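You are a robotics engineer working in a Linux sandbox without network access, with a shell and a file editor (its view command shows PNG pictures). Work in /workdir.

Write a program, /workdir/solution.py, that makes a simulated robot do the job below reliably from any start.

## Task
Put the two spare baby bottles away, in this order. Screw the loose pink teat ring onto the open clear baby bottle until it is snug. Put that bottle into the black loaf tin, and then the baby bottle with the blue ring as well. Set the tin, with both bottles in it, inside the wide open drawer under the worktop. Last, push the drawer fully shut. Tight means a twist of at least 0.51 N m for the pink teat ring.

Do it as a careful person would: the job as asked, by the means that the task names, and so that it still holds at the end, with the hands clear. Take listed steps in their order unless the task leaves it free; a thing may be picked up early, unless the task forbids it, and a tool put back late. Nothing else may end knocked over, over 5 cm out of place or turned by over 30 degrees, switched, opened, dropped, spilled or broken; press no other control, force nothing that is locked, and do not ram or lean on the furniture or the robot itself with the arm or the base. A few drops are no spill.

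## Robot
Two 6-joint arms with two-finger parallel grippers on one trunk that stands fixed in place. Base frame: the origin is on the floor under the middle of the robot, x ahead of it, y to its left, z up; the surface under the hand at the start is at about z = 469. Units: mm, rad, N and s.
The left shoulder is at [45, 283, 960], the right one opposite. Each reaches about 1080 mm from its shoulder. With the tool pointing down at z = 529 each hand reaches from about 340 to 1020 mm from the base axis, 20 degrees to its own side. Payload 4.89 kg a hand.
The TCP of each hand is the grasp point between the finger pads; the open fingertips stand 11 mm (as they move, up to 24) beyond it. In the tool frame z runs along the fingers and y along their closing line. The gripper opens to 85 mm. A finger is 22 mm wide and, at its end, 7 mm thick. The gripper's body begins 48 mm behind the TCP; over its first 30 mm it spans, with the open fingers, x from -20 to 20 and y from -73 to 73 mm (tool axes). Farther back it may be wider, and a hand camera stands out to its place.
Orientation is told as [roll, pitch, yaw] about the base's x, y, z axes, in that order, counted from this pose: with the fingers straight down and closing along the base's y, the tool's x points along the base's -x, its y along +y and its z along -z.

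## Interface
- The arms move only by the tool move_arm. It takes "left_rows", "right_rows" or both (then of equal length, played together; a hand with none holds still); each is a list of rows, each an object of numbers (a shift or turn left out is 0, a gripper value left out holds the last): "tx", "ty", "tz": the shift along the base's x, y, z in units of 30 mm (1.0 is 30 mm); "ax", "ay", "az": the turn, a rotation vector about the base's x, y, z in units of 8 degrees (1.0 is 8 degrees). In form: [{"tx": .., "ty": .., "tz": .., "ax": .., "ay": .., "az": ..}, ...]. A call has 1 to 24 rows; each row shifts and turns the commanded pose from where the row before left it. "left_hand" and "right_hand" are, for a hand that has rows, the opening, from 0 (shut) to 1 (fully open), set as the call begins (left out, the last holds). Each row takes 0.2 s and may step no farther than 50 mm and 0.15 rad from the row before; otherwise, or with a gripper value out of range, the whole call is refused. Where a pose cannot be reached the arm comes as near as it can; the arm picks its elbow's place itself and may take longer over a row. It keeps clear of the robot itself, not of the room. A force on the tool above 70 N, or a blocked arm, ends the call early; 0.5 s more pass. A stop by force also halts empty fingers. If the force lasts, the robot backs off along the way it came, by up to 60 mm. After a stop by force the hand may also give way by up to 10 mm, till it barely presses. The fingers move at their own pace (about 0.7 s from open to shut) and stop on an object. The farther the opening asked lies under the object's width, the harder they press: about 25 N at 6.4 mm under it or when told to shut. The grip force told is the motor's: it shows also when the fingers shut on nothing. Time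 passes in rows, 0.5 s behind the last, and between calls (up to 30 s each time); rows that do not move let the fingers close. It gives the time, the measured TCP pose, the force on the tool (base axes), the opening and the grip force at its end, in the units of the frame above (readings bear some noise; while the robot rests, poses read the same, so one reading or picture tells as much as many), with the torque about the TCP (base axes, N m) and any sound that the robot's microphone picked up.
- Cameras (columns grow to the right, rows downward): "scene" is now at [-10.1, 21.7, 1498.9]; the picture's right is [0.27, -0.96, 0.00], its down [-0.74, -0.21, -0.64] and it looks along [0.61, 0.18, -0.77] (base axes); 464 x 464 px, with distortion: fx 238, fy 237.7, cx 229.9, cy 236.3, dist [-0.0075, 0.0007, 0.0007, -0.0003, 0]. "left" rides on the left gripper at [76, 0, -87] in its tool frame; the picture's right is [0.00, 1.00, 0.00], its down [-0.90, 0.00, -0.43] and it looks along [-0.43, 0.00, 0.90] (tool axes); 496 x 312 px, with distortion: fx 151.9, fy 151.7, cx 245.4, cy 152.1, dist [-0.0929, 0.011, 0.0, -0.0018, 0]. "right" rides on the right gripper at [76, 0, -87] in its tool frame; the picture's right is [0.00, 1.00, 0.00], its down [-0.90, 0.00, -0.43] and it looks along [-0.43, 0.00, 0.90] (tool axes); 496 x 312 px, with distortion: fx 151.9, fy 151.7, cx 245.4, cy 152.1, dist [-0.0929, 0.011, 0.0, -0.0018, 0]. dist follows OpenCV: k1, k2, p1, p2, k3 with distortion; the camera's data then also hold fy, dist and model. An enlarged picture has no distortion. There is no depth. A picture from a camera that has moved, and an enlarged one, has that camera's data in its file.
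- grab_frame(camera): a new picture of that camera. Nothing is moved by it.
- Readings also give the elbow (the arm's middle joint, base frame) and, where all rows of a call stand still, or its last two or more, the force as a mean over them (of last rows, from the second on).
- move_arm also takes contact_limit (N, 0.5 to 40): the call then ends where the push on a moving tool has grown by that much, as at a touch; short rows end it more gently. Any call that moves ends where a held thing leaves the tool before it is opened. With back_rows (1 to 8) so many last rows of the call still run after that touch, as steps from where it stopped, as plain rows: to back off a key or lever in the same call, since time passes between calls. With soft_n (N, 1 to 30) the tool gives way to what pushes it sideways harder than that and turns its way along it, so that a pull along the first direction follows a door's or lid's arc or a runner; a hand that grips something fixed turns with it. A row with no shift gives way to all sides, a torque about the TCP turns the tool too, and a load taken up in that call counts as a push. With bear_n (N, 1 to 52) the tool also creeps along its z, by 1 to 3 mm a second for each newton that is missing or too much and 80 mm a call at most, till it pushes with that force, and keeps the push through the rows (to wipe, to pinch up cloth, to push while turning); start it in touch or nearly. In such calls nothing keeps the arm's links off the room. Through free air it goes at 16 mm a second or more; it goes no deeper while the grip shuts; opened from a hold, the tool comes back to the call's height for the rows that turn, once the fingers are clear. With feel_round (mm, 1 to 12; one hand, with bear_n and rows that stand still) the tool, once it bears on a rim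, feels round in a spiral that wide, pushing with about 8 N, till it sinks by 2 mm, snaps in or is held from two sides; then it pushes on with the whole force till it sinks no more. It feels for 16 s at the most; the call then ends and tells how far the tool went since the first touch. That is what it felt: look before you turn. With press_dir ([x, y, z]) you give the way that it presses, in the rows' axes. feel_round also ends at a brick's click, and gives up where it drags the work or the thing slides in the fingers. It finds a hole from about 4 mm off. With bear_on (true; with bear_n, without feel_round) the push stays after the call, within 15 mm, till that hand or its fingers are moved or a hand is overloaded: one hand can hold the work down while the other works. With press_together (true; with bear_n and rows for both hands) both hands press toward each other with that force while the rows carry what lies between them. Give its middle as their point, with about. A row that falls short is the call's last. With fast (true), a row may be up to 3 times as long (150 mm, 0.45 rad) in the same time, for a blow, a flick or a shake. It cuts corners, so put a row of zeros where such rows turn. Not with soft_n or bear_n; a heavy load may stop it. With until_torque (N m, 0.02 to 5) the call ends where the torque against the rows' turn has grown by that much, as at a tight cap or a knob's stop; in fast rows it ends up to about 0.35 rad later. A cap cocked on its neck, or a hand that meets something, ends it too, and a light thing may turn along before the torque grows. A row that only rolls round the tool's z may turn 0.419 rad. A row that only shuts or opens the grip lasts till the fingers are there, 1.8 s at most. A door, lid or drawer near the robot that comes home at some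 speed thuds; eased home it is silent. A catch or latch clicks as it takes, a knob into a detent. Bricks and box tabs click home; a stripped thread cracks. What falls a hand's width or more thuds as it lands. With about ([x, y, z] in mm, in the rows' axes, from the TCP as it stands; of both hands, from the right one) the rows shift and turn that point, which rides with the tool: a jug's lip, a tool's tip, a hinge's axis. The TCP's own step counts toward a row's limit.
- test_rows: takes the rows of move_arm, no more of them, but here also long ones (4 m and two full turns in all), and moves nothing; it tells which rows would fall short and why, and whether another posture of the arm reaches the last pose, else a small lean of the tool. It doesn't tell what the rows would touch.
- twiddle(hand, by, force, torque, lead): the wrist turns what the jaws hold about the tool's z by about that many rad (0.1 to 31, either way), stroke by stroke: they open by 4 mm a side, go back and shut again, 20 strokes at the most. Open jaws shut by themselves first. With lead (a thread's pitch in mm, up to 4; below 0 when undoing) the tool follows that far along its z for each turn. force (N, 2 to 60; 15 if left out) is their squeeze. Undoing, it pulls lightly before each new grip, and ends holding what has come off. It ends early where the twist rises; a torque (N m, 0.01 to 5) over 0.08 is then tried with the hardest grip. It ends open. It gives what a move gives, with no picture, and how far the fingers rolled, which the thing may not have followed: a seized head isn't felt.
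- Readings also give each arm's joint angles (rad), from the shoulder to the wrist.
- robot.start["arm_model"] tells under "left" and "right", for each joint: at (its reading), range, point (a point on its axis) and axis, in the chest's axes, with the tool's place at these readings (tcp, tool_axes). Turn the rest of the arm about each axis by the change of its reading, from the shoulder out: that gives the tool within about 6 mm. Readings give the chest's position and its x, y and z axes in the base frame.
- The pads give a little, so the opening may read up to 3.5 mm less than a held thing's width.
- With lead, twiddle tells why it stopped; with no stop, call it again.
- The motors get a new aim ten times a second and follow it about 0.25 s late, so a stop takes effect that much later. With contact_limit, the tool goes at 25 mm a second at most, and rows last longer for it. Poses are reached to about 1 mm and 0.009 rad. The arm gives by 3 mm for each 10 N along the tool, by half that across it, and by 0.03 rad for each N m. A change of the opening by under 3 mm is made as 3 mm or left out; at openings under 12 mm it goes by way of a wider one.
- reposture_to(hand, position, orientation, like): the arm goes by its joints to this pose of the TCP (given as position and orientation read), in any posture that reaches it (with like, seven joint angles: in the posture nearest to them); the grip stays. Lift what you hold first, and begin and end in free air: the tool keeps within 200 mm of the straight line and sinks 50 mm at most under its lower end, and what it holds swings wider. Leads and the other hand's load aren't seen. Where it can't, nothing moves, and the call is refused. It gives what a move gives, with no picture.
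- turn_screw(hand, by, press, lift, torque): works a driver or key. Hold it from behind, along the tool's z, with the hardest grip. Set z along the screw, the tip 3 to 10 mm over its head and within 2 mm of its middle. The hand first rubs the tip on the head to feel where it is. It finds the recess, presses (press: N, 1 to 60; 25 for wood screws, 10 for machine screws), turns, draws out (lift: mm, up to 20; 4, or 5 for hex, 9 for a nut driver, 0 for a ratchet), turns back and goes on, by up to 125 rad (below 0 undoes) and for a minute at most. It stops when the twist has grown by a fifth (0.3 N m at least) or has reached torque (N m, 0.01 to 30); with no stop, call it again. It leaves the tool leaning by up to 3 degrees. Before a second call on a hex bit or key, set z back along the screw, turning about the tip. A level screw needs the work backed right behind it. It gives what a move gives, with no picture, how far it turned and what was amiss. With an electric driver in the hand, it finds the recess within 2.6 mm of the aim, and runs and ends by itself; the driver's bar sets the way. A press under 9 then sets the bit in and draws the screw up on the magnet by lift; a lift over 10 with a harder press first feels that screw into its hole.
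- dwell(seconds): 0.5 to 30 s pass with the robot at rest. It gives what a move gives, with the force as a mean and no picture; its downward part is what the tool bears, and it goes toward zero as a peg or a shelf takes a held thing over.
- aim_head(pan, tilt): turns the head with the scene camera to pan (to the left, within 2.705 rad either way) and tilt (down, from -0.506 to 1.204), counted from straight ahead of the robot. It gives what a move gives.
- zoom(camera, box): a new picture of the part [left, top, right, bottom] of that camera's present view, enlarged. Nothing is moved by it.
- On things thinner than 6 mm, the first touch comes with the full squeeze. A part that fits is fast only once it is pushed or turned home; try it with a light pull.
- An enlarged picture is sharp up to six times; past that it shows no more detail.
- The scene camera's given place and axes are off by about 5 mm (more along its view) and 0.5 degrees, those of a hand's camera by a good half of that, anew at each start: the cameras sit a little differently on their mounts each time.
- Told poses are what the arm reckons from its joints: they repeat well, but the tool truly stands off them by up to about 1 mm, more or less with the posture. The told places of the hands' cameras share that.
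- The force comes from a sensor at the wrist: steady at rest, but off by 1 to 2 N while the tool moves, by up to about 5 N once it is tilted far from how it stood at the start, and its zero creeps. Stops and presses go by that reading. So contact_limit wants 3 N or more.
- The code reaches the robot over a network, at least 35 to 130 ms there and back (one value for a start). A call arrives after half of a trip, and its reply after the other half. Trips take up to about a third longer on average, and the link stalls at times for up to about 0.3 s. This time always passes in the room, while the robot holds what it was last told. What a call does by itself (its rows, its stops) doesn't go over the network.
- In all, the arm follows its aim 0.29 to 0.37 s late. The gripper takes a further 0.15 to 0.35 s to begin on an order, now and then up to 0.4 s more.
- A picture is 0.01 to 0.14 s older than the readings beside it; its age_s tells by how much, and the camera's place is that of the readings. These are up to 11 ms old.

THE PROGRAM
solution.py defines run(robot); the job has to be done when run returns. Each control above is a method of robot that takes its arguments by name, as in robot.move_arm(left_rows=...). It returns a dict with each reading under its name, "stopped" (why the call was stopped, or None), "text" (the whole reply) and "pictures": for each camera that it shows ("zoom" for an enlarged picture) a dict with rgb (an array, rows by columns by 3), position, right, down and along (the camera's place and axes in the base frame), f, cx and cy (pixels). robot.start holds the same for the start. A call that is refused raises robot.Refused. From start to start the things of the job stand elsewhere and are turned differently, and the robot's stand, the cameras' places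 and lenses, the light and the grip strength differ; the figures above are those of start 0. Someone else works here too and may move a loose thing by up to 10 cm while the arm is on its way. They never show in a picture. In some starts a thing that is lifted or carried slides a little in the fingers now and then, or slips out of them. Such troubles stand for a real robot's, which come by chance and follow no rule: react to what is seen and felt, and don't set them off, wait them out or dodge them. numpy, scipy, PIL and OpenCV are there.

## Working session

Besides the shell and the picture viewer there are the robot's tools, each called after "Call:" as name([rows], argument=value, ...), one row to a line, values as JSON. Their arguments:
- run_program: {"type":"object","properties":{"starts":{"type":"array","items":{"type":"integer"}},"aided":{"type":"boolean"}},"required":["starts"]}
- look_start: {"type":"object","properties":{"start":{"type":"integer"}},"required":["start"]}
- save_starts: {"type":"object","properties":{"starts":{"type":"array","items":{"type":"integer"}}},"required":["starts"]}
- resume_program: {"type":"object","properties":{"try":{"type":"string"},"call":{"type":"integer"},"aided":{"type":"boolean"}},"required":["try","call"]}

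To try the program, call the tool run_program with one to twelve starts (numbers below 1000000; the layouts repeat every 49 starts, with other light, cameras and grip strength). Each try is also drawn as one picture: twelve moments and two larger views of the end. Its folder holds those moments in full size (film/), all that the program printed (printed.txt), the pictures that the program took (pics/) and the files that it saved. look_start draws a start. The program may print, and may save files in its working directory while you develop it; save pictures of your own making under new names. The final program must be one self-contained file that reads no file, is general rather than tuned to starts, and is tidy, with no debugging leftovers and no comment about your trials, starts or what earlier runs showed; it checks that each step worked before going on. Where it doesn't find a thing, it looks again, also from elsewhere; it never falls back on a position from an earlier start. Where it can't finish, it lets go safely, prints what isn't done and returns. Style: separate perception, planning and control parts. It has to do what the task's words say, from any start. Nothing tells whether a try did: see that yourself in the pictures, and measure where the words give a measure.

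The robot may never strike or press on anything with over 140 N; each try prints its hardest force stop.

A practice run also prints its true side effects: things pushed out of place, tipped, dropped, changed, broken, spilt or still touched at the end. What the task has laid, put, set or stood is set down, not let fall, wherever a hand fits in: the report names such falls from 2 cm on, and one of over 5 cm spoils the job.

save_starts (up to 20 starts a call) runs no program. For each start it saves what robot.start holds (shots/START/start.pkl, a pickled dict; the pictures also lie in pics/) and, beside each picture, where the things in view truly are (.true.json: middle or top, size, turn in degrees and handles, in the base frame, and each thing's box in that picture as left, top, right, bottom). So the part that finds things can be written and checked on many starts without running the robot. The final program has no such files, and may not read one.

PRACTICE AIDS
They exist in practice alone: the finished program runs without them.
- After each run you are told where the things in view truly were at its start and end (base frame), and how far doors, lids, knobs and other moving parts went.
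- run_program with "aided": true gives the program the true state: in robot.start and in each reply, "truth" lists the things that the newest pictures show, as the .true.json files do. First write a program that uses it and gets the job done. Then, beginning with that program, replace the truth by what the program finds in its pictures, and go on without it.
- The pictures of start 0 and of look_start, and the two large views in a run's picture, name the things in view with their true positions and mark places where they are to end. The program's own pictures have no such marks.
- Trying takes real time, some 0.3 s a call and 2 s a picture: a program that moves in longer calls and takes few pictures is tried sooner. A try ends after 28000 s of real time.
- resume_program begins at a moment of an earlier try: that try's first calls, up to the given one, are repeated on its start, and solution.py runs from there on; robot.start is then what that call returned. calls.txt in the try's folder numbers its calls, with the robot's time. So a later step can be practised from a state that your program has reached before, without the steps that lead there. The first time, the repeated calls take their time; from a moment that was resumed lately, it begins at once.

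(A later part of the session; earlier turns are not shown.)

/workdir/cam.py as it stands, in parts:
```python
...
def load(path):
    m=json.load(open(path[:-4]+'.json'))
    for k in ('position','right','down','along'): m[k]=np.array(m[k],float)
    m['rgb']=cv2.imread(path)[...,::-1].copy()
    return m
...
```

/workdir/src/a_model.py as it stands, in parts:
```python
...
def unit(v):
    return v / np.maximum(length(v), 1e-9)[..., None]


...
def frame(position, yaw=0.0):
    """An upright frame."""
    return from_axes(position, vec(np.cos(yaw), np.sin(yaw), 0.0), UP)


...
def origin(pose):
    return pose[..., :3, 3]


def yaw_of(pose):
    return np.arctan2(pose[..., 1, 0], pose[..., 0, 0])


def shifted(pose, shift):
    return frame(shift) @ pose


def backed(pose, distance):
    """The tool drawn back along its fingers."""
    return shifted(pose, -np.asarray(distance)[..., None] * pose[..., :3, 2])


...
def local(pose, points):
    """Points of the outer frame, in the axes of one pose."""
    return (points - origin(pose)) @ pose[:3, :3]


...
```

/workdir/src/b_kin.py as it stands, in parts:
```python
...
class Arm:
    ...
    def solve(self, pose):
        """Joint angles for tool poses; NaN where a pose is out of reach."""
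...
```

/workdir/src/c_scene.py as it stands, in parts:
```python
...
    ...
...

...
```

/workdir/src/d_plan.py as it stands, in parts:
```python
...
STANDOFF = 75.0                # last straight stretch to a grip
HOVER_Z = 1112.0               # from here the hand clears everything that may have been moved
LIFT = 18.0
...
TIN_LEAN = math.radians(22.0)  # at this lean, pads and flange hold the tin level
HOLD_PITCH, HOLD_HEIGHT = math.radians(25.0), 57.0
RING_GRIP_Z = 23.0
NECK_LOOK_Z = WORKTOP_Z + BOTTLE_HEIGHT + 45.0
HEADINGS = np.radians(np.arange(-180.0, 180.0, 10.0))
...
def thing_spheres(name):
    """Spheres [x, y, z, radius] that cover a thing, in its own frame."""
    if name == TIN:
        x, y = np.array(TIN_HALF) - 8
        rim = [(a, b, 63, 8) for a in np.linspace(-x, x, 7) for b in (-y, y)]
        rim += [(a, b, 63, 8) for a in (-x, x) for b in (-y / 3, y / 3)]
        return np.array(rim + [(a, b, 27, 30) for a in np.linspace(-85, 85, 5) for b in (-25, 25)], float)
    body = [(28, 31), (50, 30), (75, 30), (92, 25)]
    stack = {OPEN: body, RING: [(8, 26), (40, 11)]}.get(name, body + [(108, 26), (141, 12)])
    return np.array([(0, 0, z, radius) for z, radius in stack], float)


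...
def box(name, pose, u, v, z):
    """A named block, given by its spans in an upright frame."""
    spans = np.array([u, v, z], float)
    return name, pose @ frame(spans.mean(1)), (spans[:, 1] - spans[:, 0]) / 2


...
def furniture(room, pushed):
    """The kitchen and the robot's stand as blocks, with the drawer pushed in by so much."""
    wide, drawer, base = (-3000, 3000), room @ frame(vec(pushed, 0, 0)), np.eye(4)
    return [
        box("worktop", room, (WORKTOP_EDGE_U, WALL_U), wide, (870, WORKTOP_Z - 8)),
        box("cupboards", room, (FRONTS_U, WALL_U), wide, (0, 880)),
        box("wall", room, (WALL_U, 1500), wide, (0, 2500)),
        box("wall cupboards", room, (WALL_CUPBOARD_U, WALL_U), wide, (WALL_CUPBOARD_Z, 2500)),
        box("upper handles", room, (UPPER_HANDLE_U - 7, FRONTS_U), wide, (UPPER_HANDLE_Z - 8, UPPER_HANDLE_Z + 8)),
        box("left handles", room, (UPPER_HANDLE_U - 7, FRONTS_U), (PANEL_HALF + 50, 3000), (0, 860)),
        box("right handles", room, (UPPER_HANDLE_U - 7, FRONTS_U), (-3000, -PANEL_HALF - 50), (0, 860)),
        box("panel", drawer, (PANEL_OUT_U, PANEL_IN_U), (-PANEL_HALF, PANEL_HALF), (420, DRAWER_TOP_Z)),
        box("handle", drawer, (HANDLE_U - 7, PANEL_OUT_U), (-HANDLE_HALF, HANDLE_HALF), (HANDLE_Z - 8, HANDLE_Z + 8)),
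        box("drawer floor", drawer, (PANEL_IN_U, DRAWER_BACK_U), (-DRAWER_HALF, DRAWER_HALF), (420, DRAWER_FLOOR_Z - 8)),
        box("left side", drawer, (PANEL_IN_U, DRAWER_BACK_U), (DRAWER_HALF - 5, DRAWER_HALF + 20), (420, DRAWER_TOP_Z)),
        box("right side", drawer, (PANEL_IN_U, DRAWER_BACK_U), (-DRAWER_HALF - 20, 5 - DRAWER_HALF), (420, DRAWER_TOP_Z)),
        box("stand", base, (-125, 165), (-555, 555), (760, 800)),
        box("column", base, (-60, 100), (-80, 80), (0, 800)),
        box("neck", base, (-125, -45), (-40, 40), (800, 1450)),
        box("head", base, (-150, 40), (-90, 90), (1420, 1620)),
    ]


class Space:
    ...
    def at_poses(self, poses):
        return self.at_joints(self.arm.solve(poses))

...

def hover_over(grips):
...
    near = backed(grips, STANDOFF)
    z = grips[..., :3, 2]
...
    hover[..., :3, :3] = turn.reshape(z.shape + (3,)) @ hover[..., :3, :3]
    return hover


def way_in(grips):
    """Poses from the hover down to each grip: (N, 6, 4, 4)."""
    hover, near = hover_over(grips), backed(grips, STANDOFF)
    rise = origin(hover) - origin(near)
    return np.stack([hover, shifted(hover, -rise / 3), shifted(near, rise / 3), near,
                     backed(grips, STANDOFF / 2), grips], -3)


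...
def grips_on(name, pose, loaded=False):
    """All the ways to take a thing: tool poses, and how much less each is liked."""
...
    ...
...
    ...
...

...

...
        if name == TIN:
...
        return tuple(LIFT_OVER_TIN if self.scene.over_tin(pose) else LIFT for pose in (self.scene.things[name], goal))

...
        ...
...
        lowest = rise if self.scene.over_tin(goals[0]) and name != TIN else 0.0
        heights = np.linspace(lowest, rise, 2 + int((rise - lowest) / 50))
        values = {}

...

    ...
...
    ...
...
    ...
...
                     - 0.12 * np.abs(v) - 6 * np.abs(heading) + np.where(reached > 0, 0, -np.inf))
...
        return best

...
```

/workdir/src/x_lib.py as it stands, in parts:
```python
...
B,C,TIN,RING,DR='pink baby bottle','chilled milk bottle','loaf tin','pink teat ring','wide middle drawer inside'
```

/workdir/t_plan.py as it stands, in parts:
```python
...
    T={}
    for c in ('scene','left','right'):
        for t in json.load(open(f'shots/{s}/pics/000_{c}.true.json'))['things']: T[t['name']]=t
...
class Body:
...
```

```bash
    """One straight push on the drawer's front, from the touch on."""
    hand: str
    touch: np.ndarray
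    stroke: float


class Planner:
    """Chooses grips, places and ways from the scene and from how the arms stand."""

    def __init__(self, scene, body):
        self.scene, self.body, self.arms = scene, body, body.arms
        self.random = np.random.default_rng(0)

    # ---- obstacles

    def space(self, hand, opening, load=None, touching=(), things=None, other=None, travelling=False, pushed=None):
        """The obstacles for one hand; things and other stand in for how all stands now."""
        scene, other_hand = self.scene, HANDS[hand == "left"]
        boxes = furniture(scene.room, scene.pushed if pushed is None else pushed)
        boxes.append(box("other base", frame(self.arms[other_hand].base), (-65, 65), (-65, 65), (-170, 70)))
        if travelling:
            boxes.append(box("things", scene.room, (WORKTOP_EDGE_U, WALL_U), (-3000, 3000), (WORKTOP_Z, HOVER_Z - 55)))
        if other is None:
            other = np.column_stack(self.arms[other_hand].spheres(self.body.joints(other_hand), self.body.opening(other_hand)))
        balls = [("other arm", other)]
        for name, pose in (scene.things if things is None else things).items():
            if name == TIN:
                boxes.append((TIN, pose @ frame(UP * TIN_HEIGHT / 2), np.r_[TIN_HALF, TIN_HEIGHT / 2]))
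            else:
                balls.append((name, moved_spheres(pose, thing_spheres(name))))
        return Space(self.arms[hand], opening, boxes, balls, scene.clutter, load, touching)

    def without(self, *names):
        return {name: pose for name, pose in self.scene.things.items() if name not in names}

    def room_for(self, name, poses, ignored=()):
        """The room that a thing would have all round it at places on the worktop."""
        own = thing_spheres(name)
        centres = placed(poses, own[:, :3])
        gaps = [(self.scene.clutter.distance(centres) - own[:, 3]).min(1),
                (local(self.scene.room, centres)[..., 0] - own[:, 3]).min(1) - WORKTOP_EDGE_U + 25]
        for other, pose in self.without(name, *ignored).items():
            balls = moved_spheres(pose, thing_spheres(other))
            gaps.append(ball_gaps(centres, own[:, 3], balls[:, :3], balls[:, 3]))
        return np.min(gaps, 0)

    def worktop_points(self, depths, step):
        u, v = combinations(WORKTOP_EDGE_U + np.asarray(depths), np.arange(-1200.0, 1200.0, step))
        points = placed(self.scene.room, vec(u, v, WORKTOP_Z))
        return points[np.min([length(points - arm.base) for arm in self.arms.values()], 0) < 1050]

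    # ---- ways

    def free_way(self, hand, goal, load=None):
        """Tool poses that bring a hand to the goal, above everything on the worktop."""
        arm = self.arms[hand]
        space = self.space(hand, FULL_OPENING, load=load, travelling=True)
        start, end = self.body.joints(hand), arm.solve(goal)

        def draw_vias(count):
            spread = self.random.uniform(0.1, 0.7, (count, 1)) * [0.8, 0.8, 1.0, 1.0, 0.5, 0.3]
            return start + self.random.uniform(0, 1, (count, 1)) * (end - start) + self.random.normal(size=(count, 6)) * spread

        joints = None if arm.leeway(end) <= 0 else connect(
            start, end, space.at_joints, draw_vias, np.array([800, 800, 550, 260, 240, 100.0]))
        return None if joints is None else arm.pose(joints)

    def carrying_way(self, space, hold, start, goal, turn, lift):
        """Tool poses that lift a thing and carry it, upright, to above its goal."""
        yaw = yaw_of(start)
        first, last = np.r_[origin(start) + lift[0] * UP, yaw], np.r_[origin(goal) + lift[1] * UP, yaw + turn]

        def poses_of(states):
            return frame(states[:, :3], states[:, 3]) @ hold

        def draw_vias(count):
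            vias = first + self.random.uniform(0, 1, (count, 1)) * (last - first)
            vias += self.random.normal(size=(count, 4)) * self.random.uniform(0, 1, (count, 1)) * [160, 160, 0, 0.4]
            vias[:, 2] = max(first[2], last[2]) + self.random.choice([0, 0, 0, 40, 90, 150, 190], count)
            return vias

        states = connect(first, last, lambda states: space.at_poses(poses_of(states)), draw_vias,
                         np.array([1, 1, 1.5, 200.0]), wanted=18.0)
        return None if states is None else poses_of(states)

    def look_poses(self, hand, target, distance, dip):
        """Tool poses whose camera looks at the target about so, the best first."""
        arm = self.arms[hand]
        bearing = math.atan2(*(target - arm.base)[1::-1])
        heading, far, steep = combinations(bearing + np.radians(np.arange(-60, 61, 10.0)),
                                           distance * np.array([1, 0.8, 1.25, 1.5, 1.9]), dip + np.radians([0, -10, 10, -20]))
        sight = vec(np.cos(heading) * np.cos(steep), np.sin(heading) * np.cos(steep), -np.sin(steep))
        poses = tool_frame(target - far[:, None] * sight, heading, steep + CAMERA_TILT - math.radians(17))
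        poses = poses @ frame(-CAMERA_IN_TOOL)
        room = self.space(hand, FULL_OPENING, travelling=True).along(poses[:, None])
        value = (acceptable(room, 20) - 25 * np.abs(np.log(far / distance)) - 15 * np.abs(steep - dip)
                 - 5 * np.abs(wrap(heading - yaw_of(self.scene.room))))
        return [poses[k] for k in np.argsort(-value)[:4] if np.isfinite(value[k])]

    def rest_poses(self, hand):
        """Poses that keep a hand drawn in on its own side, the best first."""
        arm = self.arms[hand]
        outward, far, high = combinations(np.radians(np.arange(-10, 71, 10.0)), (380, 440), (1200, 1270, 1340))
        heading = -arm.sense * outward
        poses = tool_frame(arm.base * [1, 1, 0] + vec(far * np.cos(heading), far * np.sin(heading), high),
                           heading, np.full(len(far), math.pi / 2))
        room = self.space(hand, FULL_OPENING, travelling=True).at_poses(poses)
        value = acceptable(np.minimum(room, 70), 20) - 30 * np.abs(outward - 0.4) - 0.05 * high
        return [poses[k] for k in np.argsort(-value)[:4] if np.isfinite(value[k])]

    # ---- taking and setting down

    def contents(self, name):
        """The things that ride in the named one."""
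        return [other for other in (PINK, BLUE) if name == TIN and self.scene.in_tin(other)]

    def load_of(self, name, grip):
        """Spheres that cover a gripped thing and what is in it, in tool axes."""
        return np.vstack([moved_spheres(np.linalg.inv(grip) @ self.scene.things[part], thing_spheres(part))
                          for part in [name] + self.contents(name)])

    def carrying_space(self, hand, name, grip):
        return self.space(hand, JAWS[name][1], load=self.load_of(name, grip), touching=("worktop", "drawer floor"),
                          things=self.without(name, *self.contents(name)))

    def taking_room(self, hand, name, grips, things=None):
        return self.space(hand, JAWS[name][0], touching=(name, "worktop"), things=things).along(way_in(grips))

    def lifts(self, name, goal):
        """How high a thing rises at the start, and how high it arrives over its goal."""
        if goal[2, 3] < DRAWER_TOP_Z:
            return LIFT, WORKTOP_Z + LIFT - goal[2, 3]
        if name == TIN:
            return 5.0, 5.0
        return tuple(LIFT + TIN_HEIGHT * self.scene.over_tin(pose) for pose in (self.scene.things[name], goal))

    def placings(self, hand, name, grip, goals, costs, wanted=3):
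        """The best ways to set a gripped thing at one of the goals, as (value, goal, turn)."""
        start = self.scene.things[name]
        if name == TIN:
            index, half_turns = combinations(np.arange(len(goals)), (-2, -1, 0, 1, 2))
            turn = wrap(yaw_of(goals)[index] - yaw_of(start)) + math.pi * half_turns
        else:
            index, turn = combinations(np.arange(len(goals)), np.radians(np.arange(-90, 91, 10.0)))
        ends = frame(origin(goals)[index], yaw_of(start) + turn)
        tools = ends @ np.linalg.inv(start) @ grip
        arm = self.arms[hand]
        joints, first = arm.solve(tools), arm.solve(grip)
        swing = arm.sense * (joints[:, 0] - first[0]) - turn
        unwound = np.abs(np.nan_to_num(arm.sense * (joints[:, 5] - first[5]) - swing)) < 2.5
        cost = np.where(unwound, costs[index] + 3 * np.abs(turn), np.inf)
        carrying, rise = self.carrying_space(hand, name, grip), self.lifts(name, goals[0])[1]
        leaving = self.space(hand, JAWS[name][0], touching=("worktop", "drawer floor"),
                             things=self.without(name, *self.contents(name)))
        lowest = TIN_HEIGHT + LIFT if self.scene.over_tin(goals[0]) and name != TIN else 0.0
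        heights = np.linspace(min(lowest, rise), rise, 2 + int((rise - lowest) / 50))
        values = {}

        def evaluate(chosen):
            down = shifted(tools[chosen, None], heights[:, None] * UP)
            room = np.minimum(carrying.along(down), leaving.along(self.way_out(tools[chosen])))
            values.update(zip(chosen, acceptable(room) - cost[chosen]))
            return [values[k] for k in chosen]

        bounds = acceptable(np.minimum(arm.leeway(joints), ENOUGH_ROOM)) - cost
        return [(values[k], ends[k], turn[k]) for k in best_first(bounds, evaluate, wanted, chunk=40, budget=600)]

    @staticmethod
    def way_out(grips):
        """Poses from each released grip back up to the hover."""
        way = way_in(grips)[..., ::-1, :, :]
        low = grips[..., 2, 3] < DRAWER_TOP_Z
        rise = np.array([0.2, 0.45, 1.0])[:, None] * (HOVER_Z - way[low, 2:3, 2, 3])[..., None] * UP
        way[low, 3:] = shifted(way[low, 2:3], rise)
        return way

    def carry(self, hand, name, grip, goals, costs):
        """For a thing in this grip: the goal it will stand at and the way there, or None."""
        start = self.scene.things[name]
        for _, goal, turn in self.placings(hand, name, grip, goals, costs):
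            way = self.carrying_way(self.carrying_space(hand, name, grip), np.linalg.inv(start) @ grip,
                                    start, goal, turn, self.lifts(name, goal))
            if way is not None:
                return goal, way
        return None

    def choose_grip(self, name, goals, costs):
        """The hand and grip that best bring a thing to one of the goals, or None."""
        grips, penalty = grips_on(name, self.scene.things[name], loaded=bool(self.contents(name)))
        hands = np.repeat(HANDS, len(grips))
        grips, penalty = np.concatenate([grips, grips]), np.tile(penalty, 2)
        room = np.concatenate([self.taking_room(hand, name, grips[hands == hand]) for hand in HANDS])
        twist = np.concatenate([np.abs(self.arms[hand].solve(grips[hands == hand])[:, 4:] - [math.pi / 2, 0]) @ [4, 1]
                                for hand in HANDS])
        in_reach = np.concatenate([np.full(len(grips) // 2, length(origin(goals) - self.arms[hand].base).min() < 1100)
                                   for hand in HANDS])
        bounds = np.where(in_reach, acceptable(room) - penalty - np.nan_to_num(twist), -np.inf)

        def evaluate(chosen):
            found = [self.placings(hands[k], name, grips[k], goals, costs, wanted=1) for k in chosen]
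            return [bounds[k] + best[0][0] - ENOUGH_ROOM + costs.min() if best else -np.inf for k, best in zip(chosen, found)]

        for k in best_first(bounds, evaluate, wanted=4, chunk=8, budget=120):
            if self.carry(hands[k], name, grips[k], goals, costs):
                return str(hands[k]), grips[k]
        return None

    # ---- places

    def free_spots(self, name, hands):
        """Free places near the worktop's edge that all these hands reach with ease, and their costs."""
        points = self.worktop_points((70, 100, 130, 170), 30.0)
        far = np.max([length(points - self.arms[hand].base) for hand in hands], 0)
        room = self.room_for(name, frame(points))
        cost = 0.1 * np.maximum(far - 750, 0) + 0.2 * np.maximum(90 - room, 0) + 0.01 * length(points - origin(self.scene.things[name]))
        chosen = [k for k in np.argsort(cost) if room[k] > 40][:30]
        return frame(points[chosen]), cost[chosen]

    def slots(self, name):
        """The places in the tin that are left for a bottle, and their costs."""
        slots = self.scene.things[TIN] @ frame(vec([-TIN_SLOT, TIN_SLOT], 0.0, TIN_FLOOR_Z))
        for other in self.contents(TIN):
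            if other != name:
                slots = slots[[np.argmax(length(origin(slots) - origin(self.scene.things[other])))]]
        return slots, np.zeros(len(slots))

    def drawer_places(self):
        """Places for the tin on the drawer's floor, and their costs."""
        u, v, yaw = combinations(np.arange(-130.0, 30.0, 25.0), np.arange(-240.0, 241.0, 60.0), np.radians(np.arange(0, 180, 15.0)))
        places = self.scene.room @ frame(vec(u, v, DRAWER_FLOOR_Z), yaw)
        corners = local(self.scene.room, placed(places, vec(*combinations((-1, 1), (-1, 1)), 0.0) * np.r_[TIN_HALF, 0]))
        inside = ((corners[..., 0].min(1) > PANEL_IN_U + 35) & (corners[..., 0].max(1) < UPPER_HANDLE_U - 35)
                  & (np.abs(corners[..., 1]).max(1) < DRAWER_HALF - 40))
        away = np.abs(v - local(self.scene.room, origin(self.scene.things[TIN]))[1])
        return places[inside], (0.02 * np.abs(v) + 0.01 * away)[inside]

    def loading_room(self, places):
        """How well the tin, once filled, could be lifted from each of the places."""
        grips = wall_grips(loaded=True)[0]
        ways = way_in((places[:, None] @ grips).reshape(-1, 4, 4))
        ways = np.concatenate([ways, shifted(ways[:, -1:], LIFT * UP)], 1)
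        room = [self.space(hand, JAWS[TIN][0], things=self.without(TIN, PINK, BLUE)).along(ways) for hand in HANDS]
        return np.max(room, 0).reshape(len(places), -1).max(1)

    def tin_stations(self):
        """Places near the tin where it can be filled and lifted with ease, and their costs."""
        tin = self.scene.things[TIN]
        points = self.worktop_points(np.arange(80, 300, 30), 40.0)
        index, yaw = combinations(np.arange(len(points)), yaw_of(tin) + np.radians(np.arange(-90, 90, 15.0)))
        places = frame(points[index], yaw)
        cost = 0.04 * length(origin(places) - origin(tin))
        room = self.room_for(TIN, places, ignored=self.contents(TIN))
        cost += 0.2 * np.maximum(80 - room, 0)
        chosen = best_first(np.where(room > 40, -cost, -np.inf), wanted=120,
                            evaluate=lambda k: np.where(self.loading_room(places[k]) >= ENOUGH_ROOM, -cost[k], -np.inf))
        return places[chosen], cost[chosen]

    # ---- screwing

    @staticmethod
    def holds(spots, heading):
        return backed(tool_frame(spots + HOLD_HEIGHT * UP, heading, np.full(np.shape(heading), HOLD_PITCH)), 4.0)

    def sweep(self, hand, spots, z):
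        """Upright tool poses over the spots, through half a turn of the wrist: (N, 5, 4, 4)."""
        arm = self.arms[hand]
        reach = (spots - arm.base)[..., :2]
        swing = np.arctan2(reach[..., 1], reach[..., 0]) - arm.sense * np.arcsin(np.minimum(arm.wrist_offset / length(reach), 1))
        heading = swing[..., None] + np.linspace(-math.pi / 2, math.pi / 2, 5)
        return tool_frame((spots * [1, 1, 0] + z * UP)[..., None, :], heading, np.full(heading.shape, math.pi / 2))

    def ring_grips(self, hand, things=None, other=None):
        """Upright grips on the loose ring with the room that each has, the best first."""
        foot = origin(self.scene.things[RING])
        grips = self.sweep(hand, foot, foot[2] + RING_GRIP_Z)
        grips = np.concatenate([grips, turned(grips[:-1], foot, math.pi / 8)])
        room = self.space(hand, JAWS[RING][0], touching=(RING, "worktop"), things=things, other=other).along(way_in(grips))
        order = np.argsort(-(room - np.nan_to_num(np.abs(self.arms[hand].solve(grips)[:, 5]))))
        return grips[order], room[order]

    def choose_screwing(self, with_ring=True):
        """The best arrangement for screwing, with the bottle left where it is if that will do."""
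        here = origin(self.scene.things[OPEN])
        spots = np.vstack([here, self.worktop_points((50, 65, 85, 110, 140), 25.0)])
        room = self.room_for(OPEN, frame(spots))
        depth = local(self.scene.room, spots)[:, 0] - WORKTOP_EDGE_U
        cost = 8 + 0.02 * length(spots - here) + 0.15 * np.maximum(90 - depth, 0) + 0.2 * np.maximum(80 - room, 0)
        cost = np.r_[0.0, np.where(room > 35, cost, np.inf)[1:]]
        index, heading = combinations(np.arange(len(spots)), HEADINGS)
        options = []
        for holder, screwer in (HANDS, HANDS[::-1]):
            tops = np.concatenate([self.sweep(screwer, spots, NECK_LOOK_Z),
                                   self.sweep(screwer, spots, WORKTOP_Z + RING_TIGHT_Z + RING_GRIP_Z)[:, ::-1]], 1)
            top_room = self.space(screwer, FULL_OPENING, things=self.without(OPEN, RING)).along(tops)
            holds = self.holds(spots[index], heading)
            leeway = np.minimum(self.arms[holder].leeway(self.arms[holder].solve(holds)), top_room[index])
            facing = np.arctan2(*(spots - self.arms[holder].base).T[1::-1])
            price = cost[index] + 4 * np.abs(wrap(heading - facing[index]))
            values = {}

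            def evaluate(chosen):
                least = np.minimum(leeway[chosen], self.holding_room(holder, holds[chosen]))
                for k, value in zip(chosen, least):
                    if value >= LEAST_ROOM:
                        value = min(value, self.sharing_room(holder, holds[k], screwer, tops[index[k]], spots[index[k]], with_ring))
                    values[k] = float(acceptable(value)) - price[k]
                return [values[k] for k in chosen]

            for k in best_first(acceptable(leeway) - price, evaluate, wanted=8, chunk=20, budget=500):
                options.append((values[k], Screwing(holder, screwer, spots[index[k]], holds[k], heading[k])))
        return [option for _, option in sorted(options, key=lambda pair: -pair[0])]

    def holding_room(self, hand, holds):
        """The room for the holding hand; its camera is meant to pass just over the worktop."""
        space = self.space(hand, FULL_OPENING, things=self.without(OPEN))
        space.boxes = [(name, shifted(pose, -20 * UP) if name == "worktop" else pose, half) for name, pose, half in space.boxes]
        return space.along(way_in(holds))

    def sharing_room(self, holder, hold, screwer, tops, spot, with_ring):
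        """The room that the screwing arm has beside the holding arm."""
        arm = self.arms[holder]
        joints = arm.solve(hold)
        links = np.column_stack(arm.links(joints)[1:])
        room = self.space(screwer, FULL_OPENING, things={}, other=links).along(tops[None])[0] + 10
        if with_ring:
            whole = np.column_stack(arm.spheres(joints, JAWS[OPEN][1]))
            room = min(room, self.ring_grips(screwer, {**self.scene.things, OPEN: frame(spot)}, whole)[1][0])
        return room

    # ---- the drawer

    def choose_push(self):
        """The push on the drawer's front that takes it farthest, or None."""
        scene, left = self.scene, DRAWER_TRAVEL - self.scene.pushed
        v, heading, pitch = combinations(np.arange(-420.0, 421.0, 60.0), np.radians(np.arange(-90, 91, 15.0)), np.radians([90, 75, 60, 48, 36]))
        keep = (np.abs(heading) < 0.8) | (pitch > 1.5)
        v, heading, pitch = v[keep], heading[keep], pitch[keep]
        tools = tool_frame(np.zeros(3), heading, pitch)
        tips = placed(tools, vec(*combinations((-11, 11), (-7, 7)), tip_length(0)))
        height = np.interp(pitch, [0.9, 1.5], [660, 688])
        tools = scene.room @ shifted(tools, vec(PANEL_OUT_U + scene.pushed - tips[..., 0].max(1), v, height - tips[..., 2].mean(1)))
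        inward = scene.room[:3, 0]
        strokes = np.linspace(0, left, 2 + int(left / 25))
        best, best_value = None, -np.inf
        for hand in HANDS:
            room = self.space(hand, 0.0, things={}, touching=("panel",)).along(self.way_to_push(tools))
            reached = np.where(room >= 15, 0.0, -np.inf)
            for stroke in strokes[1:]:
                going = np.flatnonzero(reached >= stroke - strokes[1] - 1)
                space = self.space(hand, 0.0, things={}, touching=("panel", "cupboards"), pushed=scene.pushed + stroke)
                now = space.at_poses(shifted(tools[going], stroke * inward))
                going, now = going[now >= 15], now[now >= 15]
                reached[going], room[going] = stroke, np.minimum(room[going], now)
            value = (0.1 * np.minimum(reached, 280) + 40 * (reached >= left - 1) + room
                     - 0.03 * np.abs(v) - 6 * np.abs(heading) + np.where(reached > 0, 0, -np.inf))
            k = np.argmax(value)
            if value[k] > best_value:
                best, best_value = Push(hand, tools[k], reached[k]), value[k]
        return best

    def way_to_push(self, touches):
        """Poses from above down to just before the drawer's front."""
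        inward, back = self.scene.room[:3, 0], -touches[..., :3, 2] * [1, 1, 0]
        steps = [(0.45, 230), (0.45, 140), (0.3, 60), (0.0, 0)]
        return np.stack([shifted(touches, 100 * share * back + rise * UP - 30 * inward) for share, rise in steps] + [touches], -3)


E
cat > src/c_scene.py <<'E'
# ======================================================================================
# Perception
# ======================================================================================

class Clutter:
    """Whatever else stands on the worktop, as a map in the room frame; all of it counts as tall."""

    CELL = 5.0
    CORNER = np.array([WORKTOP_EDGE_U - 250, -1500.0])
    SHAPE = (180, 560)
    TOP_Z = WORKTOP_Z + 400

    def __init__(self, room, taken=None):
        self.room = room
        free = np.ones(self.SHAPE, np.uint8) if taken is None else (~taken).astype(np.uint8)
        self.gap = np.minimum(cv2.distanceTransform(free, cv2.DIST_L2, 5) * self.CELL, 1000.0)

    @classmethod
    def cells(cls):
        """The cells' places (u, v)."""
        return np.moveaxis(np.indices(cls.SHAPE), 0, -1) * cls.CELL + cls.CORNER

    def distance(self, points):
        cell = np.rint((local(self.room, points)[..., :2] - self.CORNER) / self.CELL).astype(int)
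        cell = np.clip(cell, 0, np.array(self.SHAPE) - 1)
        above = np.maximum(np.maximum(points[..., 2] - self.TOP_Z, WORKTOP_Z - points[..., 2]), 0)
        return np.hypot(self.gap[cell[..., 0], cell[..., 1]], above)


@dataclass
class Scene:
    """What is known of the room: its frame, the clutter, the things' poses, the drawer's travel."""
    room: np.ndarray
    clutter: Clutter
    things: dict = field(default_factory=dict)
    pushed: float = 0.0

    def over_tin(self, pose):
        if TIN not in self.things:
            return False
        return bool((np.abs(local(self.things[TIN], origin(pose))[:2]) < TIN_HALF).all())

    def in_tin(self, name):
        return name in self.things and self.over_tin(self.things[name])


E
cat > t_plan.py <<'E'
import sys,time,json,pickle
exec(''.join(open(f'src/{f}.py').read() for f in ('a_model','b_kin','c_scene','d_plan')))
def true_clutter(room):
    c=Clutter.cells(); u,v=c[...,0],c[...,1]
    return Clutter(room,((u>370)&(v>10)&(v<295))|((u>285)&(v>325))|((u>455)&(v<-850)))
def layout(s):
    T={}
    for c in ('scene','left','right'):
        for t in json.load(open(f'shots/{s}/pics/000_{c}.true.json'))['things']: T[t['name']]=t
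    d=T['wide middle drawer inside']; room=frame(np.array(d['top'])*[1,1,0],math.radians(d['yaw']+90))
    f=lambda n: frame(np.r_[T[n]['centre'][:2],910.],math.radians(T[n]['yaw']))
    return Scene(room,true_clutter(room),{OPEN:f('pink baby bottle'),BLUE:f('chilled milk bottle'),TIN:f('loaf tin'),RING:room@frame(vec(230,60,910))})
class Body:
    def __init__(s,st):
        s.arms={h:Arm(st['arm_model'][h],np.array(st['chest position'])) for h in HANDS}
        s.q={h:np.array(st[h+'_joint angles'])[REAL_JOINTS] for h in HANDS}
    def joints(s,h): return s.q[h]
    def opening(s,h): return 85.
def desc(g): return f"p{math.degrees(math.asin(min(1,-g[2,2]))):.0f}h{math.degrees(math.atan2(g[1,2],g[0,2])):.0f}"
def sim(s,jit=0):
    st=pickle.load(open(f'shots/{s}/start.pkl','rb')); sc=layout(s); b=Body(st); P=Planner(sc,b); out=[]
    if jit:
        rng=np.random.default_rng(jit*100+s); n=[OPEN,RING,BLUE,TIN][rng.integers(4)]
        for _ in range(100):
            a=rng.uniform(0,6.3); c=shifted(sc.things[n],vec(np.cos(a),np.sin(a),0)*rng.uniform(60,100))
            if P.room_for(n,c[None])[0]>28 and min(length(origin(c)-a.base) for a in b.arms.values())<1060: sc.things[n]=c; out.append('J:'+n); break
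    uv=lambda p:'(%d,%d)'%tuple(local(sc.room,p)[:2])
    def go(h,p):
        w=P.free_way(h,p)
        if w is None: out.append('!NOWAY')
        b.q[h]=b.arms[h].solve(p)
    def rest(h): go(h,P.rest_poses(h)[0])
    def move(n,goals,costs):
        r=P.choose_grip(n,goals,costs) if len(goals) else None
        if not r: return False
        h,g=r; goal,way=P.carry(h,n,g,goals,costs); go(h,hover_over(g))
        M=goal@np.linalg.inv(sc.things[n])
        out.append(f"{n[:4]}:{h[0]}{desc(g)} r{P.taking_room(h,n,g[None])[0]:.0f}/{P.placings(h,n,g,goals,costs)[0][0]+costs.min():.0f}>{uv(origin(goal))}n{len(way)}z{way[:,2,3].max()-g[2,3]:.0f}")
        for k in [n]+P.contents(n): sc.things[k]=M@sc.things[k]
        b.q[h]=b.arms[h].solve(P.way_out((M@g)[None])[0,-1]); rest(h); return True
    for h in HANDS: rest(h)
    for k in range(4):
        o=P.choose_screwing()
        if not o:
            o=P.choose_screwing(False)
            if not o: return out+['!NOSCREW']
            if not move(RING,*P.free_spots(RING,[o[0].screwer])): return out+['!NORING']
            continue
        if length(o[0].spot-origin(sc.things[OPEN]))<1: break
        if not move(OPEN,frame(np.array([x.spot for x in o])),np.arange(len(o))*.5) and not move(OPEN,*P.free_spots(OPEN,HANDS)): return out+['!NOMOVE']
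    else: out.append('!LOOP')
    x=o[0]; go(x.holder,hover_over(x.hold)); hr=P.holding_room(x.holder,x.hold[None])[0]; b.q[x.holder]=b.arms[x.holder].solve(x.hold)
    out.append(f"scr:{x.screwer[0]}{uv(x.spot)}h{math.degrees(x.heading):.0f} r{hr:.0f}/{P.ring_grips(x.screwer)[1][0]:.0f}")
    go(x.screwer,P.sweep(x.screwer,x.spot,NECK_LOOK_Z)[0]); rest(x.screwer); b.q[x.holder]=b.arms[x.holder].solve(hover_over(x.hold)); rest(x.holder)
    sc.things[PINK]=sc.things.pop(OPEN); del sc.things[RING]
    lr=P.loading_room(sc.things[TIN][None])[0]
    if lr<22:
        if not move(TIN,*P.tin_stations()): return out+['!NOSTATION']
    for n in (PINK,BLUE):
        if not move(n,*P.slots(n)):
            if not (move(n,*P.free_spots(n,HANDS)) and move(n,*P.slots(n))): return out+['!NOSLOT']
    if not move(TIN,*P.drawer_places()): return out+['!NODRAWER']
    while sc.pushed<419:
        p=P.choose_push()
        if p is None: return out+['!NOPUSH']
        go(p.hand,P.way_to_push(p.touch)[0]); out.append(f"push:{p.hand[0]}{desc(p.touch)}v{local(sc.room,origin(p.touch))[1]:.0f}+{p.stroke:.0f}"); sc.pushed+=p.stroke; rest(p.hand)
    return out
if __name__=='__main__':
    jit=int(sys.argv[1])
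    for s in map(int,sys.argv[2:]):
        t=time.time(); o=sim(s,jit); print(s,f'{time.time()-t:.0f}s',' '.join(o),flush=True)
E
python3 t_plan.py 0 0 7 23 22 45
```

```text
0 9s open:lp35h-20 r28/24>(231,-50)n13z18 scr:l(230,-49)h10 r35/28 pink:lp75h-10 r35/16>(210,-236)n17z132 blue:rp60h0 r35/16>(203,-359)n17z132 loaf:lp68h-3 r26/30>(-80,0)n28z18 push:lp36h-30v420+420
7 7s scr:l(222,-34)h50 r35/24 loaf:rp45h41 r35/26>(406,-360)n7z5 pink:rp60h30 r35/14>(408,-421)n27z132 blue:rp45h20 r35/16>(403,-298)n17z132 loaf:rp68h2 r26/30>(-55,0)n36z18 push:lp36h-30v420+420
23 17s open:rp45h-20 r35/24>(231,200)n13z18 scr:r(231,200)h-50 r29/35 loaf:rp61h-44 r35/27>(436,-279)n3z5 pink:rp60h0 r35/16>(392,-236)n28z132 blue:rp45h-70 r35/15>(479,-323)n20z132 loaf:rp68h-0 r26/29>(-54,60)n34z18 push:rp36h-60v120+420
22 5s open:rp35h30 r35/24>(230,-99)n8z18 scr:l(230,-99)h40 r35/35 !NOSTATION
45 81s pink:lp70h-10 r35/12>(246,210)n9z18 pink:lp70h0 r35/12>(246,210)n2z18 pink:lp70h0 r35/12>(246,210)n2z18 pink:lp70h0 r35/12>(246,210)n2z18 !LOOP scr:l(211,100)h40 r35/-999 pink:rp30h20 r35/16>(394,-472)n24z132 blue:rp60h-10 r35/16>(299,-393)n20z132 loaf:rp68h50 r26/32>(-55,0)n33z18 push:lp90h0v0+296 push:lp36h0v0+124
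```

View /workdir/view/a.png

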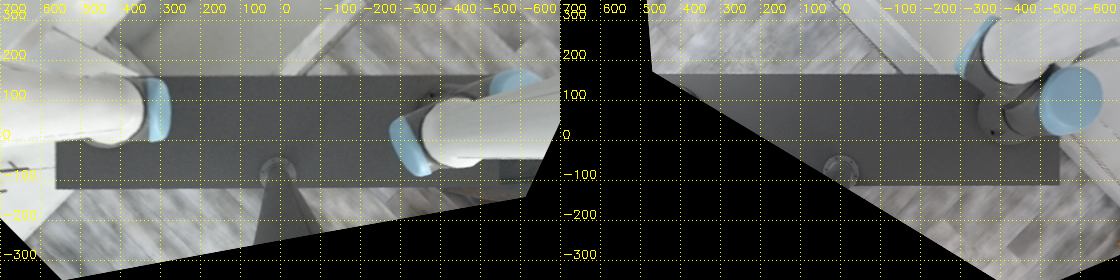

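```bash
cd /workdir; python3 - <<'E'
s=open('src/d_plan.py').read()
s=s.replace('box("stand", base, (-130, 175), (-560, 560), (760, 800))','box("stand", base, (-125, 165), (-555, 555), (760, 800))')
s=s.replace('box("neck", base, (-90, 10), (-45, 45), (800, 1450))','box("neck", base, (-125, -45), (-40, 40), (800, 1450))')
s=s.replace('box("head", base, (-120, 50), (-90, 90), (1430, 1620))','box("head", base, (-150, 40), (-90, 90), (1420, 1620))')
s=s.replace("BOTTLE_HEIGHT + 62.0","BOTTLE_HEIGHT + 45.0")
s=s.replace("body = [(25, 31), (50, 30)","body = [(28, 31), (50, 30)")
s=s.replace("LIFT = 18.0\n","LIFT = 18.0\nLIFT_OVER_TIN = TIN_HEIGHT + 26.0\n")
s=s.replace("tuple(LIFT + TIN_HEIGHT * self.scene.over_tin(pose) for","tuple(LIFT_OVER_TIN if self.scene.over_tin(pose) else LIFT for")
s=s.replace("lowest = TIN_HEIGHT + LIFT if","lowest = rise if").replace("np.linspace(min(lowest, rise), rise, 2 + int((rise - lowest) / 50))","np.linspace(lowest, rise, 2 + int((rise - lowest) / 50))")
old=s[s.index("def hover_over"):s.index("def way_in")]
new='''def hover_over(grips):
    """Where the hand stops to look before it comes down to a grip: higher, drawn back, less extreme."""
    near = backed(grips, STANDOFF)
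    z = grips[..., :3, 2]
    pitch = np.arcsin(np.clip(-z[..., 2], -1, 1))
    ahead = unit((z - 0.01 * grips[..., :3, 0]) * [1, 1, 0])
    steeper = (np.clip(pitch, math.radians(55.0), math.radians(78.0)) - pitch)[..., None]
    turn = Rotation.from_rotvec((np.cross(UP, ahead) * steeper).reshape(-1, 3)).as_matrix()
    hover = shifted(near, np.maximum(HOVER_Z - near[..., 2, 3], 0)[..., None] * UP - 110 * np.abs(steeper) * ahead)
    hover[..., :3, :3] = turn.reshape(z.shape + (3,)) @ hover[..., :3, :3]
    return hover


'''
s=s.replace(old,new)
s=s.replace("- 0.03 * np.abs(v) - 6","- 0.12 * np.abs(v) - 6")
open('src/d_plan.py','w').write(s)
E
cat > t_d.py <<'E'
from t_plan import *
st=pickle.load(open(f'shots/22/start.pkl','rb')); sc=layout(22); b=Body(st); P=Planner(sc,b)
for h in HANDS: b.q[h]=b.arms[h].solve(P.rest_poses(h)[0])
print({k:np.round(local(sc.room,origin(v))) for k,v in sc.things.items()},np.degrees(yaw_of(sc.things[TIN])-yaw_of(sc.room)))
sc.things[PINK]=sc.room@frame(vec(230,-99,910)); del sc.things[OPEN],sc.things[RING]
g,c=P.tin_stations(); print(len(g),[(np.round(local(sc.room,origin(x))[:2]),round(math.degrees(yaw_of(x)-yaw_of(sc.room)))) for x in g[:5]])
G,pen=grips_on(TIN,sc.things[TIN])
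for h in HANDS:
    r=P.taking_room(h,TIN,G); k=np.argsort(-r)[:6]; print(h,np.round(r[k]),[desc(x) for x in G[k]],pen[k].round())
    for i in k[:3]:
        if r[i]>4: print([(round(v),round(t,2)) for v,e,t in P.placings(h,TIN,G[i],g,c)], P.carry(h,TIN,G[i],g,c) is not None, P.carrying_space(h,TIN,G[i]).at_poses(G[i][None]))
E
python3 t_d.py
```

```text
{'open bottle': array([ 368., -100.,  910.]), 'blue bottle': array([ 257., -537.,  910.]), 'loaf tin': array([ 564., -167.,  910.]), 'pink ring': array([230.,  60., 910.])} 55.0
15 [(array([ 346., -280.]), 55), (array([ 316., -280.]), 55), (array([ 346., -240.]), 70), (array([ 346., -200.]), 70), (array([ 316., -240.]), 55)]
left [ -1.  -7.  -9. -46. -46. -46.] ['p45h34', 'p45h34', 'p61h-36', 'p61h-36', 'p45h-14', 'p61h-36'] [12. 12.  5.  5. 12.  9.]
right [-999. -999. -999. -999. -999. -999.] ['p68h-80', 'p68h-80', 'p61h-36', 'p61h-36', 'p61h-124', 'p61h-124'] [3. 3. 5. 5. 5. 5.]
```

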